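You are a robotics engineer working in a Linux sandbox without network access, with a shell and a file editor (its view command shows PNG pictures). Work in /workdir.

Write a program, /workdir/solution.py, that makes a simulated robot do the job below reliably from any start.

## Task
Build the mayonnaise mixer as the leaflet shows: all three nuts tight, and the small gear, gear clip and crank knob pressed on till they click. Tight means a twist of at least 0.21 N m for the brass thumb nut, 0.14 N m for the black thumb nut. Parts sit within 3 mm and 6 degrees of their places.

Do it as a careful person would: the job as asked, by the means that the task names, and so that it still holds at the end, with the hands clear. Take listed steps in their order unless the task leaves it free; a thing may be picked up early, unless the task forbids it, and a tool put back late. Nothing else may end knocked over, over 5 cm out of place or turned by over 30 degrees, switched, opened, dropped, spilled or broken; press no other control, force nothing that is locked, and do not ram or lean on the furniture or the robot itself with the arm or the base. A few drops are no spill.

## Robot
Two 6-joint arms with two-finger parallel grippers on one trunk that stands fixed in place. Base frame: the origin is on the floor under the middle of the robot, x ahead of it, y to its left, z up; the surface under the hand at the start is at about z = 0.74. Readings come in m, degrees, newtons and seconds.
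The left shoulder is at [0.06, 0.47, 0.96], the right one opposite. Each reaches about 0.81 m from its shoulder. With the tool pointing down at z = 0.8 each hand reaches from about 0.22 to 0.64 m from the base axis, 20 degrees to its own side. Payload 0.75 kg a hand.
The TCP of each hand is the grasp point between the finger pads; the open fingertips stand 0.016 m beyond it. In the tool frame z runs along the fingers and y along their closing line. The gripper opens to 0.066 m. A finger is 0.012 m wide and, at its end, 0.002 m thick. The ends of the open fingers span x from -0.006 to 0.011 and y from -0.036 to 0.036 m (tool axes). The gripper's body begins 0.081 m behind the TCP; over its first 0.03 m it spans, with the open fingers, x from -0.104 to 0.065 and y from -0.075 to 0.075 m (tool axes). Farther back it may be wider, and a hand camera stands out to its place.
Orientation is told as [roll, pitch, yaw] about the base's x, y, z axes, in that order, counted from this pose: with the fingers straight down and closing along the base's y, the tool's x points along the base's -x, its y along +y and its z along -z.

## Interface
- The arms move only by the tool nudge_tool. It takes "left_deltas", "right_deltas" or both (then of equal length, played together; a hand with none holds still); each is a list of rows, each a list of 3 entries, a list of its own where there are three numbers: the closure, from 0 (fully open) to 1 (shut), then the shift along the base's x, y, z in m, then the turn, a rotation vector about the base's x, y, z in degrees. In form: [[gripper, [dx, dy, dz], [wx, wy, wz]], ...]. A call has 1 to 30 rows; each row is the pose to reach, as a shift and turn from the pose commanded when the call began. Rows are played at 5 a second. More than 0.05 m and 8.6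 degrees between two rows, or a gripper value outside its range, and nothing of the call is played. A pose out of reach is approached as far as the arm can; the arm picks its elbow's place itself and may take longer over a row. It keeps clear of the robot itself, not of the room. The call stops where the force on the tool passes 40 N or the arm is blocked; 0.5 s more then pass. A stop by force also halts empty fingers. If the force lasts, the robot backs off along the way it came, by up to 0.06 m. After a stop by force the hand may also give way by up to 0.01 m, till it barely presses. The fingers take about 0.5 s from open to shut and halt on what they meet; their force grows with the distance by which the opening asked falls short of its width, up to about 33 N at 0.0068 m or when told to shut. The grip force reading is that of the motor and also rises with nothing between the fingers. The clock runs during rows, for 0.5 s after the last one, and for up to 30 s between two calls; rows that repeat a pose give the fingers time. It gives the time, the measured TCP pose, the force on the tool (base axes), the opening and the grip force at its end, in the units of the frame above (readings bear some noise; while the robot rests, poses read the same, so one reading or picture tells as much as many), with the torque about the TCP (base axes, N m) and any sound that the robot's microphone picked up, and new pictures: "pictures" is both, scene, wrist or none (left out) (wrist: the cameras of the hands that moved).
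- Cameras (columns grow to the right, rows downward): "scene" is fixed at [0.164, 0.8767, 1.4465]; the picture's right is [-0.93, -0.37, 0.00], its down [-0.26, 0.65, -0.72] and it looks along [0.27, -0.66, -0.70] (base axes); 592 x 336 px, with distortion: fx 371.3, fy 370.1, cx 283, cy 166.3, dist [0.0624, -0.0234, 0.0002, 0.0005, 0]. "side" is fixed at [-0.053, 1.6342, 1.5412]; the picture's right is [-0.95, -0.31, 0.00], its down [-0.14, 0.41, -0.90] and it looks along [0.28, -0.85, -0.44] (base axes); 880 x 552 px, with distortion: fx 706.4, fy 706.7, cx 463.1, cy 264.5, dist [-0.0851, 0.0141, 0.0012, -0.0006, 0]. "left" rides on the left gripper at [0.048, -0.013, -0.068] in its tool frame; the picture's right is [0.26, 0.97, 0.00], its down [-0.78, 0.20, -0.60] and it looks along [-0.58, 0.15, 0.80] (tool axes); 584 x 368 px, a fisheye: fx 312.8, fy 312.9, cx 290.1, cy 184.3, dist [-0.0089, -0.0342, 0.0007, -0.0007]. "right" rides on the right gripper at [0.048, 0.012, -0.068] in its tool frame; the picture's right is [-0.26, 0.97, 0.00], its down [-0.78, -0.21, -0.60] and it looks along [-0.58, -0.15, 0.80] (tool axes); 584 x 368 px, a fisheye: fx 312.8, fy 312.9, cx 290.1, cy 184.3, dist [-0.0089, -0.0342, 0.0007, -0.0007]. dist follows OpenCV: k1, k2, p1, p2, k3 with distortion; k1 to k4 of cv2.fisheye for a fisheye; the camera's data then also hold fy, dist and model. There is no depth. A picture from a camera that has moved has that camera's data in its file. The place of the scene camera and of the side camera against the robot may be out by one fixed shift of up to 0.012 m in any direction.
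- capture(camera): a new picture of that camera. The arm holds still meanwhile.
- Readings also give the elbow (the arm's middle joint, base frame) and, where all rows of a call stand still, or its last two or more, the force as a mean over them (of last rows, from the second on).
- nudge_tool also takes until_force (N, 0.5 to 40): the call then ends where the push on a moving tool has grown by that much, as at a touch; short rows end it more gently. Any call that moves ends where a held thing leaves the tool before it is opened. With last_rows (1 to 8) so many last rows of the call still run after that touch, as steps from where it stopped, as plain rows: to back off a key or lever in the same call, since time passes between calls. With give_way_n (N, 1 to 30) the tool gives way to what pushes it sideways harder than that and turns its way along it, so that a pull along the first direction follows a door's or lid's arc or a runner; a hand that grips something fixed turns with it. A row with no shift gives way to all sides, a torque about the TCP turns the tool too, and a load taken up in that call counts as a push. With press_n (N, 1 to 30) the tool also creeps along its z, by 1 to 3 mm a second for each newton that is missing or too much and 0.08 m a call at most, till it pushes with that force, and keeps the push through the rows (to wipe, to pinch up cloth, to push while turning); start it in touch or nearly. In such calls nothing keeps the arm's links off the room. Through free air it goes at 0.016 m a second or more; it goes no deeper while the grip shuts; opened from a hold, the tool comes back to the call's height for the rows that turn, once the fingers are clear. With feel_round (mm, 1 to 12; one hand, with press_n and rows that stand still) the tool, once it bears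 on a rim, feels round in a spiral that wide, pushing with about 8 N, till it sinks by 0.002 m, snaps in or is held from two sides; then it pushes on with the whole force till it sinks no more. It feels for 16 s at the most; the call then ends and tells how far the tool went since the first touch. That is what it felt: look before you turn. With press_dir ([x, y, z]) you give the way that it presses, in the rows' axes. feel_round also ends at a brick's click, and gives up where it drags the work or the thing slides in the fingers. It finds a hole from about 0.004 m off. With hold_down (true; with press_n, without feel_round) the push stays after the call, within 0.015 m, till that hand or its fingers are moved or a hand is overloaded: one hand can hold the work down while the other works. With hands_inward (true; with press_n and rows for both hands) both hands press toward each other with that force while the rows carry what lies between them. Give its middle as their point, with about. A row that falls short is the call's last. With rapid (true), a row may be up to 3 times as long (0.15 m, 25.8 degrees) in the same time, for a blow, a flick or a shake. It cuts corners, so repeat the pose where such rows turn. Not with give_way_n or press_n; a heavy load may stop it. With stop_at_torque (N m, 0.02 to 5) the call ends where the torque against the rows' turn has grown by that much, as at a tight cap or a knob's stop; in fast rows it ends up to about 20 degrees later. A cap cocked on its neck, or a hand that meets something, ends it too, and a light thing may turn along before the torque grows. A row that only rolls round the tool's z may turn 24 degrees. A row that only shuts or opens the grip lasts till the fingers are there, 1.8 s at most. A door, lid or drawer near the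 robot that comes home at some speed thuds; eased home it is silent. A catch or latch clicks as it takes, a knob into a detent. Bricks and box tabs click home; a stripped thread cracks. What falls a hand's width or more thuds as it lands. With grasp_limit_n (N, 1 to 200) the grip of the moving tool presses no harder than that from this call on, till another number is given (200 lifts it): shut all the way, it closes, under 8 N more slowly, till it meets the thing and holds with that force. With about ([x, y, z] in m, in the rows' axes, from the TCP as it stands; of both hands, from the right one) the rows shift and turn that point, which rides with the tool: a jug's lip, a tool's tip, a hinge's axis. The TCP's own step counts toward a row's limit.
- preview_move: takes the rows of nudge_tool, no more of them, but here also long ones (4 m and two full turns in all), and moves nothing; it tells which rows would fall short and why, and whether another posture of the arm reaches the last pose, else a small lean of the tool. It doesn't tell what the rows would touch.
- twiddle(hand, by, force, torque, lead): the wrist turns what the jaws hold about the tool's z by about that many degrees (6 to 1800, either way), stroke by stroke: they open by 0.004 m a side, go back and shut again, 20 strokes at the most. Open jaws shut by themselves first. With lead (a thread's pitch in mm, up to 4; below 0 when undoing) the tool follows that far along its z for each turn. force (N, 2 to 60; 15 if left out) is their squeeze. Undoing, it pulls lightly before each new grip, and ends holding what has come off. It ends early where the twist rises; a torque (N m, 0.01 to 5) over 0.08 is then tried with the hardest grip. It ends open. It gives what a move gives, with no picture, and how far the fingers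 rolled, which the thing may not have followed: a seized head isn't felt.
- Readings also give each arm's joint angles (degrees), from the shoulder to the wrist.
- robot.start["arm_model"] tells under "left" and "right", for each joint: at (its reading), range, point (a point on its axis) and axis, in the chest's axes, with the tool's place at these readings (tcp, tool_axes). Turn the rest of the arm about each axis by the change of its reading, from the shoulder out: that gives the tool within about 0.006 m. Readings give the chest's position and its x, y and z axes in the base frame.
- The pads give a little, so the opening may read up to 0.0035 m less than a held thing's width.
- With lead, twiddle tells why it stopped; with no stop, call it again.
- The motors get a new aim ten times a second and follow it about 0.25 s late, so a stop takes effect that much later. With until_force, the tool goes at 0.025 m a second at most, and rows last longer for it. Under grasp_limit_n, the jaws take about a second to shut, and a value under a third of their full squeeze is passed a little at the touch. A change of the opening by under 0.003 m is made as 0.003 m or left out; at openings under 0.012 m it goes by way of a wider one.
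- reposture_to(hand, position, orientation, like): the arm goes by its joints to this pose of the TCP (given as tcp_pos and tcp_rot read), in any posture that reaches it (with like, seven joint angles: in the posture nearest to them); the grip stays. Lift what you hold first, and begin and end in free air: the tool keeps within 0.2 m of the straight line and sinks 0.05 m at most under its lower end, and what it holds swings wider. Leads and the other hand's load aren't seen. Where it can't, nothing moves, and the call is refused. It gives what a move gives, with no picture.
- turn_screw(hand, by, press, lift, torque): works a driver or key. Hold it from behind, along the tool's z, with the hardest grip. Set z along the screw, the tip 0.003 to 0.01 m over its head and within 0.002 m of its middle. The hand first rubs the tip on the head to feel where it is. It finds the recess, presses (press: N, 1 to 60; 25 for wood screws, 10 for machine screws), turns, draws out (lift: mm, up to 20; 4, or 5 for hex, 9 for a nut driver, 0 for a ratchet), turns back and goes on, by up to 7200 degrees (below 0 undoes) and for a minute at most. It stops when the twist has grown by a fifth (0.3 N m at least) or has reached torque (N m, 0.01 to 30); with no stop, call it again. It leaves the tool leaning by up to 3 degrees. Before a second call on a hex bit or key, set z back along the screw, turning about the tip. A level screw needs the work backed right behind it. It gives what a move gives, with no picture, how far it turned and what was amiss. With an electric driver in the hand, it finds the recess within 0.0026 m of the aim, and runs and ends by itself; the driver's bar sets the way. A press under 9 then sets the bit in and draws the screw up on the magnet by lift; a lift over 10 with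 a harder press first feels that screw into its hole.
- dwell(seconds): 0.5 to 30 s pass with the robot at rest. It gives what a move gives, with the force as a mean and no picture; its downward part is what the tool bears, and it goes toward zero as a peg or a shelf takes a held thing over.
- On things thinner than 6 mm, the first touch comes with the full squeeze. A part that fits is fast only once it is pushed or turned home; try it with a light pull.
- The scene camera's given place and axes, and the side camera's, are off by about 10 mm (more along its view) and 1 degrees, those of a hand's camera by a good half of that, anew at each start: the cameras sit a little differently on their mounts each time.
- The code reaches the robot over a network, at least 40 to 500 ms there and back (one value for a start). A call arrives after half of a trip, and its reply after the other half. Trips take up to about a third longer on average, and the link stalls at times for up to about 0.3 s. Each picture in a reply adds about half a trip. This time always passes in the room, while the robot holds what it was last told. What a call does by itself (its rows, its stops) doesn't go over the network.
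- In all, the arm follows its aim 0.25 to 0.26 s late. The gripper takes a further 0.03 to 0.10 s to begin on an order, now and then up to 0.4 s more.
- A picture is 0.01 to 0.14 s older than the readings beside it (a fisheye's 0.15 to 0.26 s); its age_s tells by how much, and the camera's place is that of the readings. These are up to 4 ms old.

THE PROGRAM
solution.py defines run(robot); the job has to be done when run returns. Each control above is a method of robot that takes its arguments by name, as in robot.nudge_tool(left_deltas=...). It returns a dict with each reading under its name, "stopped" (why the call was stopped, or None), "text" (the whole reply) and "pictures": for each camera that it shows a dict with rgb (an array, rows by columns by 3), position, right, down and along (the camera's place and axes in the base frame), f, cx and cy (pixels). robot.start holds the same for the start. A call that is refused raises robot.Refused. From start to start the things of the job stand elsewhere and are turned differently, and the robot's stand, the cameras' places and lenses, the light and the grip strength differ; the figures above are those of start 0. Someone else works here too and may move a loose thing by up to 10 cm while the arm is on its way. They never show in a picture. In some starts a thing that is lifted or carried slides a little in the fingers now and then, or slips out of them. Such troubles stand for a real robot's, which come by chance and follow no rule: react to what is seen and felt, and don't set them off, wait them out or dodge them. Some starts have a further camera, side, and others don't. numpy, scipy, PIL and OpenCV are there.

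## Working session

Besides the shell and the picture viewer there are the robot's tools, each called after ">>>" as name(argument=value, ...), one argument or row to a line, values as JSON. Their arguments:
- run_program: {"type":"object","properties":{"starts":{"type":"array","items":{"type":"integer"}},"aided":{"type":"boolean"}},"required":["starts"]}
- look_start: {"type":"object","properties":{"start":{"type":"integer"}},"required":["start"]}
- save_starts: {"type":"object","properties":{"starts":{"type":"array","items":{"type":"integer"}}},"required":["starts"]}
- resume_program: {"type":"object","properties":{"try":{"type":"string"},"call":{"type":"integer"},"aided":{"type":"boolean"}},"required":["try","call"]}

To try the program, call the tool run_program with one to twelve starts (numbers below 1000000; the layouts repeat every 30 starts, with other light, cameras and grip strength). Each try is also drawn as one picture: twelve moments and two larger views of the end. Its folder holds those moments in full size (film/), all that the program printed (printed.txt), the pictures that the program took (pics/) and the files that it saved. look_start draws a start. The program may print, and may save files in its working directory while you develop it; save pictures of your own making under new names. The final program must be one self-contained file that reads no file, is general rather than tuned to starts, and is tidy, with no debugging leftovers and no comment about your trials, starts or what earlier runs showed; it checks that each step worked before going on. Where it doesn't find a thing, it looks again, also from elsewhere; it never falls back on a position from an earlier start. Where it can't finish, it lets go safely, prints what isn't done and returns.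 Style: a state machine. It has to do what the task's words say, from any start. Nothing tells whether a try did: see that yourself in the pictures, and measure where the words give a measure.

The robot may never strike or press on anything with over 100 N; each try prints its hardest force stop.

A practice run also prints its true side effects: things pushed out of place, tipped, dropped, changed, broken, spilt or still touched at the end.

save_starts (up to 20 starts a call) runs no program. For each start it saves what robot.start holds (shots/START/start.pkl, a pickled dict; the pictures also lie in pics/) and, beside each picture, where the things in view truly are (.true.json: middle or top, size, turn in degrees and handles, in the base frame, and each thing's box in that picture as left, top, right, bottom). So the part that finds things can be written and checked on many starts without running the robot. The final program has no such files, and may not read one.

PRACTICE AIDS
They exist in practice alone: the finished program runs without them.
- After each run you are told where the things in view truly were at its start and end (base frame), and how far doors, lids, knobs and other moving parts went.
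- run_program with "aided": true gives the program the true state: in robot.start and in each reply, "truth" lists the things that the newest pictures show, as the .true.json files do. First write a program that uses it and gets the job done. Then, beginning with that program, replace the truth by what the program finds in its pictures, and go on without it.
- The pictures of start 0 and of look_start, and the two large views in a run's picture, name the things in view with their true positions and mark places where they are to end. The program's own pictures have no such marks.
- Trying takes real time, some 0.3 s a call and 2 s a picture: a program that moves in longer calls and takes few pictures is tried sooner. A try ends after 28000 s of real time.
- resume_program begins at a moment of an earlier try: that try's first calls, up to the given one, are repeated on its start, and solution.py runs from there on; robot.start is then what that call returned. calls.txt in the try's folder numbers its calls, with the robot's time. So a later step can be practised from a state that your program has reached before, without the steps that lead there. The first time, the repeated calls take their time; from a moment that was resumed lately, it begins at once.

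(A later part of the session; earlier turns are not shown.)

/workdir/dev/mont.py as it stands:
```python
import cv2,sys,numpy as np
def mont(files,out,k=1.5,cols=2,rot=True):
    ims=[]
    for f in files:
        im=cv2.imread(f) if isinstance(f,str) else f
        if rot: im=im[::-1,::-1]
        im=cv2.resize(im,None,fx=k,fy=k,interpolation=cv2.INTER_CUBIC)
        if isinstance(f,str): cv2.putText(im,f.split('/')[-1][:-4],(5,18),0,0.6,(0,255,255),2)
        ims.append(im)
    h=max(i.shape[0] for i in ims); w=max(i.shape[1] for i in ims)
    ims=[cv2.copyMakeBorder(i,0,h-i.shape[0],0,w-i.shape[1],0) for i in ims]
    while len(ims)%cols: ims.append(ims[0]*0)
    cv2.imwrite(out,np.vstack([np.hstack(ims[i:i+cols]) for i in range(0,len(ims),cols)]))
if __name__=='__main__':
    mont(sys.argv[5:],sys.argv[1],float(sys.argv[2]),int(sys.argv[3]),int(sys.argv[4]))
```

```bash
cd /workdir; cat dev/m6.py; cat dev/build.py; wc -l src/*
```

```text
_print=print
def print(*a):
    if not str(a[0]).startswith('Setback'): _print(*a)
MOST_SETBACKS=8
_give_up=Assembly.give_up
def give_up(s):
    note('SKIPPED',s.step.part.name,truth_of(s,s.step,s.step.place[:3,3])); _give_up(s); s.step.done=True; SKIPPED.append(s.step.part.name)
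    if s.step.pose is None: s.step.pose=s.step.place
    return s.choose_part if LOG.t<3700 else s.finish
Assembly.give_up=give_up; SKIPPED=[]; DROPS=[]
def reach_for_nut(s): s.thing.done=True; return s.choose_part
Assembly.reach_for_nut=reach_for_nut
_bring=Assembly.bring_over
def bring_over(s,goal,rise,higher=12):
    th,hand=s.thing,s.hand
    if th not in DROPS or s.stopover or LOG.t>3000: return _bring(s,goal,rise,higher)
    DROPS.remove(th); got=[]
    hand.swing_through=lambda c,**k: (got.append(np.array(c)),{'stopped':None})[1]
    try: travel(hand,hand.joints_for(tool_for(hand,goal,rise+higher)),s.scene.obstacles())
    finally: del hand.swing_through
    c=np.vstack([hand.joints,got[0]]); fine=np.concatenate([np.linspace(a,b,20,endpoint=False) for a,b in zip(c,c[1:])])
    d=np.r_[0,np.cumsum(np.linalg.norm(np.diff(hand.tool_at(fine)[:,:3,3],axis=0),axis=1))]; n=max(2,int(np.searchsorted(d,RNG.uniform(0.1,0.8)*d[-1])))
    hand.swing_through([fine[i] for i in range(20,n,20)]+[fine[n]])
    work_fingers(hand,s.grip.opening); work_fingers(hand,0,pictures='both')
    note('DROP',th.part.name,(hand.tool@hand.load[1])[:3,3].round(),truth_of(s,th,hand.tool[:3,3]*(1,1,0)))
    raise Trouble('dropped on purpose')
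Assembly.bring_over=bring_over
def main(robot):
    global RNG
    RNG=np.random.default_rng(int(1e4*sum(map(abs,robot.start['left_tcp_pos']+robot.start['right_tcp_pos']))))
    job,state=begin(robot); T=job.scene.things
    w=np.array([0,0,1,1,0,3,3,3,3,3,1.5,3,3,1.5,1.5,1.5,1.5]); DROPS.extend(T[k] for k in RNG.choice(len(T),7,False,w/w.sum()))
    note('TO DROP',[t.part.name for t in DROPS])
    for _ in range(5):
        try: job.run(state); break
        except Exception: note('CRASH',_tb.format_exc()); print(_tb.format_exc()[-300:]); state=job.give_up
    left=[t.part.name for t in job.scene.things if not t.done]+SKIPPED
    print('Not done:',left) if left else print('built'); note('END',left)
"""python3 dev/build.py [main.py] [run call] : src + harness + main -> solution.py ; no args: final build"""
import sys,glob,re
src=''.join(open(f).read() for f in sorted(glob.glob('/workdir/src/[0-9]*.py')))
if len(sys.argv)>1:
    src+=open('/workdir/dev/harness.py').read()
    if len(sys.argv)>2:
        import pickle
        class U(pickle.Unpickler): pass
        L=[]
        for run,n in zip(sys.argv[2::2],sys.argv[3::2]):
            c=[c for c in pickle.load(open(f'/workdir/runs/{run}/log.pkl','rb'))['calls'] if c['n']<=int(n) and 'left_tcp_pos' in c['rep']][-1]['rep']
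            L.append((f'/workdir/runs/{run}',int(n),list(c['left_tcp_pos'])+list(c['right_tcp_pos'])))
        src+=f"RESUMES={L}\n"
    src+=open(sys.argv[1]).read()
else:
    out=[]; 
    for l in src.split('\n'):
        if re.match(r'\s*(note|checkpoint)\(',l): continue
        out.append(l)
    src='\n'.join(out).rstrip()+'\n'
src="import os as _o\nfor _k in ('OMP_NUM_THREADS','OPENBLAS_NUM_THREADS'): _o.environ[_k]='1'\n"*(len(sys.argv)>1)+src
compile(src,'solution.py','exec'); open('/workdir/solution.py','w').write(src); print(len(src.split('\n')),'lines')
   113 src/10_geometry.py
   324 src/20_vision.py
    81 src/30_shapes.py
   186 src/35_parts.py
   229 src/40_arm.py
   173 src/50_planning.py
    96 src/60_calibration.py
   294 src/65_finding.py
   187 src/70_handling.py
   795 src/80_assembly.py
  2478 total
```

```bash
cd /workdir; cat dev/m1.py; ls dev; ls runs | tail -20
```

```text
MOST_SETBACKS=6
_give_up=Assembly.give_up
def give_up(s):
    note('SKIPPED',s.step.part.name); _give_up(s); s.step.done=True; SKIPPED.append(s.step.part.name)
    if s.step.pose is None: s.step.pose=s.step.place
    return s.choose_part if LOG.t<3300 else s.finish
Assembly.give_up=give_up; SKIPPED=[]
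def main(robot):
    job,state=begin(robot)
    for _ in range(5):
        try: job.run(state); break
        except Exception: note('CRASH',_tb.format_exc()); print(_tb.format_exc()[-300:]); state=job.give_up
    left=[t.part.name for t in job.scene.things if not t.done]+SKIPPED
    print('Not done:',left) if left else print('built'); note('END',left)
aid.py
an_lag.py
an_lag2.py
armdata.pkl
base0.py
base_par.pkl
build.py
cal_base.py
cal_base2.py
cal_base3.py
cal_base4.py
cal_base5.py
cal_base6.py
cal_finger.py
cal_parts.py
check_test.py
closeups.py
data_sum.py
drop_redo.py
drop_sum.py
drop_test.py
e1.py
e2.py
e3.py
find_test.py
gaze.py
harness.py
held_data.py
held_test.py
label.py
lib.py
lint.py
m1.py
m2.py
m3.py
m4.py
m5.py
m6.py
m_close.py
m_data.py
m_stair.py
mc_test.py
mont.py
moved.py
near.py
old_arm.py
origin_test.py
parts.pkl
pics.py
pin_data.py
plan_test.py
slips.py
src_old
stats.py
sub.py
t.py
t2.py
t3.py
t4.py
track.py
032_start193
032_start194
032_start195
032_start196
032_start197
032_start198
032_start199
032_start200
034_start300
034_start301
034_start302
034_start303
034_start304
034_start305
034_start306
034_start307
034_start309
034_start314
034_start318
034_start322
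```

```bash
cd /workdir; cat dev/harness.py; cat dev/lib.py
```

```text
# ---- DEV HARNESS ----
import pickle as _pk, time as _tm, traceback as _tb, sys as _sys, types as _ty, os as _os
class Logged:
    def __init__(s,robot,n=0):
        s._r=robot; s.start=robot.start; s.Refused=robot.Refused; s.n=n; s.calls=[]; s.views=[]; s.t=robot.start.get('t',0); s.truth={}; s.seen(robot.start)
    def seen(s,rep):
        for name in {t['name'] for t in rep.get('truth',[])}: s.truth[name]=[t for t in rep['truth'] if t['name']==name]
    def __getattr__(s,name):
        def f(**kw):
            rep=getattr(s._r,name)(**kw); s.n+=1; s.t=rep.get('t',s.t); s.seen(rep)
            s.calls.append(dict(n=s.n,name=name,kw=kw,rep={k:v for k,v in rep.items() if k!='pictures'}))
            for c,p in rep.get('pictures',{}).items(): p['n']=s.n; p['cam']=c; _os.makedirs('my',exist_ok=True); cv2.imwrite(f'my/{s.n:03d}_{c}.png',p['rgb'][:,:,::-1],[cv2.IMWRITE_PNG_COMPRESSION,1])
            return rep
        return f
LOG=None; _logf=None
def note(*a):
    global _logf
    if _logf is None: _logf=open('log.txt','a')
    np.set_printoptions(precision=2,suppress=True,linewidth=200)
    print(f'[{LOG.n} {LOG.t:.0f}s cpu{_tm.process_time():.0f}]' if LOG else '',*[round(float(x),2) if isinstance(x,(float,np.floating)) else x for x in a],file=_logf,flush=True)
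def brief(r): return {k:(v[:70] if isinstance(v,str) else v) for k,v in r.items() if k not in('text','truth','pictures','t') and v is not None and not k.startswith(('left_','right_','chest','stopped in')) and 'joints allow' not in k}
_view0=Hand.view
def _view(self):
    v=_view0(self); picture=self.reply['pictures'][self.name]; v.n=picture.get('n')
    LOG.views.append(dict(n=v.n,cam=self.name,pose=v.pose,mount=self.mount,opening=self.opening,reading=self.reading,cast=self.cast,tag=getattr(LOG,'__dict__').get('tag'),load=self.load and ([n for n,p in PARTS.items() if p.shape is self.load[0]][0],self.load[1]),lens={k:x for k,x in picture.items() if k!='rgb'}))
    return v
Hand.view=_view
TRUE={'jar':'mixer jar','collar':'splash collar','deck':'gear deck','brass nut':'brass thumb nut','black nut':'black thumb nut','clip':'gear clip','knob':'crank knob','needle':'drip needle'}
def truth_of(job,thing,at=None):
    ts=LOG.truth.get(TRUE.get(thing.part.name,thing.part.name),[])
    if not ts: return ''
    O=np.mean([h.shoulder-h.errors[:3] for h in job.scene.hands],0); O=np.array([round((O[0]-15)/50)*50+15,round((O[1]+2)/50)*50-2,752.])
    at=thing.middle if at is None else at
    t=min(ts,key=lambda t:norm(np.array(t['centre'])*1000-O-at))
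    return f"TRUE {(np.array(t['centre'])*1000-O).round().astype(int)} z {(np.array(t['foot_top_z'])*1000-752).round().astype(int)} tilt {t['tilt']}"
class _P(_pk.Pickler):
    def persistent_id(s,o):
        if isinstance(o,Logged): return ('robot',)
        if isinstance(o,type) and globals().get(o.__name__) is o and o.__module__==Hand.__module__: return ('g',o.__name__)
        if 'Part' in globals() and isinstance(o,Part): return ('part',o.name)
        if isinstance(o,Shape):
            for n,p in PARTS.items():
                if p.shape is o: return ('shape',n)
            for n in ('BASE','ROOM_FOR_PARTS','ROOM_FOR_LEAFLET'):
                if o is globals()[n]: return ('g',n)
            if o is LEAFLET.shape: return ('leaflet',)
        if isinstance(o,dict) and 'pictures' in o: return ('reply',_pk.dumps({k:v for k,v in o.items() if k!='pictures'}))
        if isinstance(o,View): return ('none',)
class _U(_pk.Unpickler):
    def persistent_load(s,p):
        return LOG if p[0]=='robot' else LEAFLET.shape if p[0]=='leaflet' else globals()[p[1]] if p[0]=='g' else PARTS[p[1]] if p[0]=='part' else PARTS[p[1]].shape if p[0]=='shape' else _pk.loads(p[1]) if p[0]=='reply' else None
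def checkpoint(state,label=''):
    _os.makedirs('ck',exist_ok=True); LOG.tag=(label,state[0].scene.things.index(state[0].step))
    with open(f'ck/{LOG.n}.pkl','wb') as f: _P(f).dump(state)
    if LOG.n-getattr(checkpoint,'n',0)>60: flush(); checkpoint.n=LOG.n
def restore(path):
    with open(path,'rb') as f: return _U(f).load()
def flush():
    with open('log.pkl','wb') as f: _pk.dump(dict(calls=LOG.calls,views=LOG.views),f)
def begin(robot):
    if 'RESUME' in globals():
        job,state=restore(f'{RESUME[0]}/ck/{RESUME[1]}.pkl'); job.step.setbacks=min(job.step.setbacks,3)
        for a,b in zip(job.scene.things,kit()): a.seat,a.depth,a.joint,a.rise=b.seat,b.depth,b.joint,b.rise
        return job,getattr(job,'choose_part' if state=='finish' else state)
    job=Assembly(robot); return job,job.locate_mixer
def run(robot):
    global LOG,RESUME
    if 'RESUMES' in globals() and robot.start['t']>0:
        RESUME=min(RESUMES,key=lambda r:norm(np.subtract(r[2],list(robot.start['left_tcp_pos'])+list(robot.start['right_tcp_pos']))))
    LOG=Logged(robot,globals().get('RESUME',(0,0))[1])
    try: main(LOG)
    except Exception: note(_tb.format_exc()); print(_tb.format_exc()[-700:])
    flush()
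def yaw_of(thing):
    return [t['yaw'] for t in LOG.truth.get(TRUE.get(thing.part.name,thing.part.name),[])]
import glob,pickle,json,sys,os,time
for _f in sorted(glob.glob('/workdir/src/[0-9]*.py')): exec(compile(open(_f).read(),_f,'exec'),globals())
exec(open('/workdir/dev/harness.py').read())
def note(*a): print(*[round(float(x),2) if isinstance(x,(float,np.floating)) else x for x in a]) if VERBOSE else None
VERBOSE=True
sys.path.insert(0,'/workdir/dev')
from mont import mont
np.set_printoptions(precision=2,suppress=True,linewidth=170)
def loadlog(run): return pickle.load(open(f'/workdir/runs/{run}/log.pkl','rb'))
def getview(run,d):
    p=dict(d['lens']); fs=glob.glob(f"/workdir/runs/{run}/my/{d['n']:03d}_{d['cam']}.png"); p['rgb']=cv2.imread(fs[0])[:,:,::-1].copy()
    v=View(p); v.pose=d['pose']; v.blockers=[(finger_shape(d['opening']),inv(d['mount']))]; v.d=d; v.cast=d.get('cast',v.cast); v.n=d['n']; v.run=run
    return v
def getviews(run,f=lambda d:True):
    ds={(d['n'],d['cam']):d for d in loadlog(run)['views']}
    return [getview(run,d) for d in ds.values() if f(d)]
def ortho(v,x0,x1,y0,y1,z,k=4,T=None):
    xs=np.arange(x1,x0,-1/k); ys=np.arange(y1,y0,-1/k)
    P=np.stack(np.broadcast_arrays(xs[:,None],ys[None,:],z),-1).astype(float)
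    if T is not None: P=apply(T,P)
    uv=v.project(P).astype(np.float32)
    im=cv2.remap(np.ascontiguousarray(v.rgb[:,:,::-1]),uv[...,0],uv[...,1],cv2.INTER_CUBIC)
    st=20 if x1-x0>100 else 10
    for x in np.arange(np.ceil(x0/st)*st,x1,st):
        r=int((x1-x)*k); cv2.line(im,(0,r),(12,r),(0,255,255)); cv2.putText(im,f'{x:.0f}',(14,r+4),0,0.4,(0,255,255),1)
        for y in np.arange(np.ceil(y0/st)*st,y1,st): cv2.circle(im,(int((y1-y)*k),r),1,(255,0,255),-1)
    for y in np.arange(np.ceil(y0/st)*st,y1,st):
        c=int((y1-y)*k); cv2.line(im,(c,0),(c,12),(0,255,255)); cv2.putText(im,f'{y:.0f}',(c-12,24),0,0.4,(0,255,255),1)
    return im
def draw(v,items,k=3,crop=None,others=(),rot=False,gain=1,label=None):
    im=cv2.resize(np.ascontiguousarray(v.rgb[:,:,::-1]),None,fx=k,fy=k,interpolation=cv2.INTER_CUBIC)
    if gain!=1: im=(255*(im/255.)**(1/gain)).astype(np.uint8)
    cols=[(255,0,255),(0,255,0),(0,255,255),(255,255,0),(0,0,255)]
    for j,(s,T) in enumerate(items):
        i,P,uv,n=seen_edges(v,s,T,others)
        for u in uv: cv2.circle(im,tuple(np.round(((u+.5)*k-.5)*16).astype(int)),int(0.8*16),cols[j%5],-1,cv2.LINE_AA,4)
    if crop is not None:
        (cx,cy),w,h=crop
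        im=cv2.getRectSubPix(im,(int(w*k),int(h*k)),(float(int(cx*k)),float(int(cy*k))))
    im=im[::-1,::-1].copy() if rot else im
    if label is not None: cv2.putText(im,str(label),(3,14),0,0.45,(0,255,255),1)
    return im
def virtual(v,T,half,px=300,items=(),gain=1,label=None,up=None,ticks=False):
    """pinhole re-rendering aimed at T's origin with T's z up in the picture; half = half width in mm"""
    eye=v.pose[:3,3]; c=T[:3,3]; a=unit(c-eye); up=T[:3,2] if up is None else up
    r=unit(np.cross(a,up)); d=np.cross(a,r); g=(np.arange(px)+.5)/px*2*half-half
    P=c+g[None,:,None]*r+g[:,None,None]*d; uv=v.project(P).astype(np.float32)
    im=cv2.remap(np.ascontiguousarray(v.rgb[:,:,::-1]),uv[...,0],uv[...,1],cv2.INTER_CUBIC)
    if gain!=1: im=(255*(im/255.)**(1/gain)).astype(np.uint8)
    def pix(W):
        W=W-eye; W=W*(norm(c-eye)/(W@a))[:,None]; return (np.column_stack([W@r,W@d])+half)/(2*half)*px-.5
    cols=[(255,0,255),(0,255,0),(0,255,255),(255,255,0),(0,0,255)]
    for j,(s,S) in enumerate(items):
        i,Q,_,n=seen_edges(v,s,S)
        for u in pix(apply(S,Q)): cv2.circle(im,tuple(np.round(u*16).astype(int)),int(0.7*16),cols[j%5],-1,cv2.LINE_AA,4)
    if ticks:
        zs=np.arange(-60,121,5.)
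        for z,u in zip(zs,pix(c+zs[:,None]*up)):
            cv2.line(im,(0,int(u[1])),(10 if z%10==0 else 5,int(u[1])),(0,255,255))
            if z%10==0: cv2.putText(im,f'{z:.0f}',(12,int(u[1])+4),0,0.35,(0,255,255),1)
        for x,u in zip(zs,pix(c+zs[:,None]*r)): cv2.line(im,(int(u[0]),px),(int(u[0]),px-(16 if x==0 else 10 if x%10==0 else 5)),(0,255,255))
    if label is not None: cv2.putText(im,str(label),(40,14),0,0.45,(0,255,255),1)
    return im
def show(ims,cols=3,out='/workdir/v/a.png'): mont(ims,out,1,cols,0)
def bundle(obs,poses,doubt,make,par,sig,widths=(8,5,3,2,2,2),centres=None,verbose=True):
    """obs: (view,pose index,arg,others); make(par,arg)->Shape; sig: prior sd of the free parameters"""
    free=list(sig); par=dict(par); p0=dict(par); poses=[T.copy() for T in poses]; centres=centres or [T.copy() for T in poses]
    nf=len(free); N=nf+6*len(poses); doubt=np.broadcast_to(np.array(doubt,float),(len(poses),6))
    for width in widths:
        rows=[]; cache={}
        for v,j,arg,oth in obs:
            key=repr(arg)
            if key not in cache:
                s=make(par,arg); alt=[]
                for k in free:
                    for e in (1e-3,-1e-3):
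                        a=make({**par,k:par[k]+e},arg)
                        if len(a.edges)==len(s.edges): break
                    alt.append((a,e))
                cache[key]=(s,alt)
            s,alt=cache[key]; T=poses[j]
            i,P,uv,n=seen_edges(v,s,T,oth)
            if len(i)<8: rows.append(None); continue
            eye=apply(inv(T),v.pose[:3,3])
            J=[((v.project(apply(T,a.contour(eye)[i]))-uv)*n).sum(1)/e if not np.array_equal(a.edges,s.edges) else np.zeros(len(i)) for a,e in alt]
            J+=[((v.project(apply(nudged(T,st,np.zeros(3)),P))-uv)*n).sum(1)/.01 for st in .01*np.eye(6)]
            o,c=edges_across(v,uv,n,np.ceil(width+1))
            rows.append((np.r_[np.arange(nf),nf+6*j+np.arange(6)],np.array(J).T,o,c,s.edges[i,7]*min(1,300/len(i))))
        pr=np.r_[[1/sig[k]**2 for k in free],(1/np.square(doubt+1e-3)).ravel()]
        so=np.r_[[par[k]-p0[k] for k in free],np.concatenate([np.r_[(inv(C)@T)[:3,3],turn_of(inv(C)@T)] for C,T in zip(centres,poses)])]
        x=np.zeros(N)
        for sg in np.geomspace(width/2,max(width/4.5,.45),5):
            H=np.diag(pr); b=-pr*(so+x)
            for r in rows:
                if r is None: continue
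                ix,J,o,c,w=r; m=o-(J@x[ix])[:,None]; l=c*np.exp(-.5*(m/sg)**2); t=l.sum(1); tr=w/(t+.25)/sg**2
                H[np.ix_(ix,ix)]+=(J*(tr*t)[:,None]).T@J; b[ix]+=J.T@(tr*(l*m).sum(1))
            x+=np.linalg.solve(H,b)
        for a,k in enumerate(free): par[k]+=x[a]
        poses=[nudged(T,x[nf+6*j:nf+6*j+6],np.zeros(3)) for j,T in enumerate(poses)]
    sc=np.array([0 if r is None else ((np.minimum(1.6*r[3],1)*np.exp(-.5*((r[2]-(r[1]@x[r[0]])[:,None])/.8)**2)).max(1)@r[4]/r[4].sum()) for r in rows])
    sd=np.sqrt(np.diag(np.linalg.inv(H)))
    if verbose: print(' '.join(f'{k}={par[k]:.2f}({sd[a]:.2f})' for a,k in enumerate(free))); print('scores',np.percentile(sc,[0,10,50,90]))
    return par,poses,sc
def shot(s): return pickle.load(open(f'/workdir/shots/{s}/start.pkl','rb'))
def shot_truth(s):
    return json.load(open(f'/workdir/shots/{s}/pics/000_scene.true.json'))['things']
def true_origin(s):
    for f in glob.glob(f'/workdir/shots/{s%30}/pics/*.true.json'):
        for t in json.load(open(f))['things']:
            if t['name']=='gear deck': return np.array([round((t['centre'][0]*1000-40-15)/50)*50+15,round((t['centre'][1]*1000+250+2)/50)*50-2,752.])
class FakeRobot:
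    Refused=Exception
    def __init__(s,n): s.start=shot(n)
def plot(rows,names,scale,out='/workdir/v/a.png',W=1700,H=140):
    """rows: list of lists of series"""
    im=np.full((H*len(rows),W,3),255,np.uint8)
    for j,ser in enumerate(rows):
        y0=H//2+H*j; k=H/4/np.broadcast_to(scale,len(rows))[j]; cv2.line(im,(0,y0),(W,y0),(170,170,170)); cv2.putText(im,f'{names[j]} (grid {H/4/k:g})',(2,y0-H//2+14),0,.5,(0,0,0))
        for dd in(-1,1): cv2.line(im,(0,y0+H//4*dd),(W,y0+H//4*dd),(225,225,225))
        for a,c in zip(ser,((0,0,255),(255,0,0),(0,160,0),(0,160,255))):
            P=np.column_stack([10+np.arange(len(a))*(W-20)/len(a),y0-k*np.asarray(a)]).astype(np.int32); cv2.polylines(im,[P],False,c,1,cv2.LINE_AA)
            for p in P: cv2.circle(im,tuple(map(int,p)),2,c,-1)
    cv2.imwrite(out,im)
def ck(run,state,name,k=0):
    ls=[l for l in open(f'/workdir/runs/{run}/log.txt') if f'STATE {state} {name}' in l]
    job=restore(f'/workdir/runs/{run}/ck/{ls[k][1:].split()[0]}.pkl')[0]; job.n=int(ls[k][1:].split()[0]); return job
_restore=restore
def restore(path):
    got=_restore(path); job=got[0] if isinstance(got,tuple) else got; sc=job.scene
    if sc.things[0].part.name!='base':
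        base=kit()[0]
        for t in sc.things: t.parent=t.parent or base; t.stops=0
        sc.things.insert(0,base); sc.base,sc.deck=base,sc.named('deck'); sc.mixer_lost=False; job.pulls=0
    sc.crank,sc.knob=sc.named('large gear'),sc.named('knob')
    if not hasattr(sc,'home'): sc.home=PARTS['base'].middle.copy(); sc.slid=np.zeros(3)
    return got
def ck_before(run,n):
    m=max(k for k in (int(f[:-4]) for f in os.listdir(f'/workdir/runs/{run}/ck')) if k<n); job,state=restore(f'/workdir/runs/{run}/ck/{m}.pkl'); job.n=m; job.state=state; return job
def lines(run,word): return [(int(l[1:].split()[0]),l.strip()) for l in open(f'/workdir/runs/{run}/log.txt') if word in l and l[0]=='[']
```

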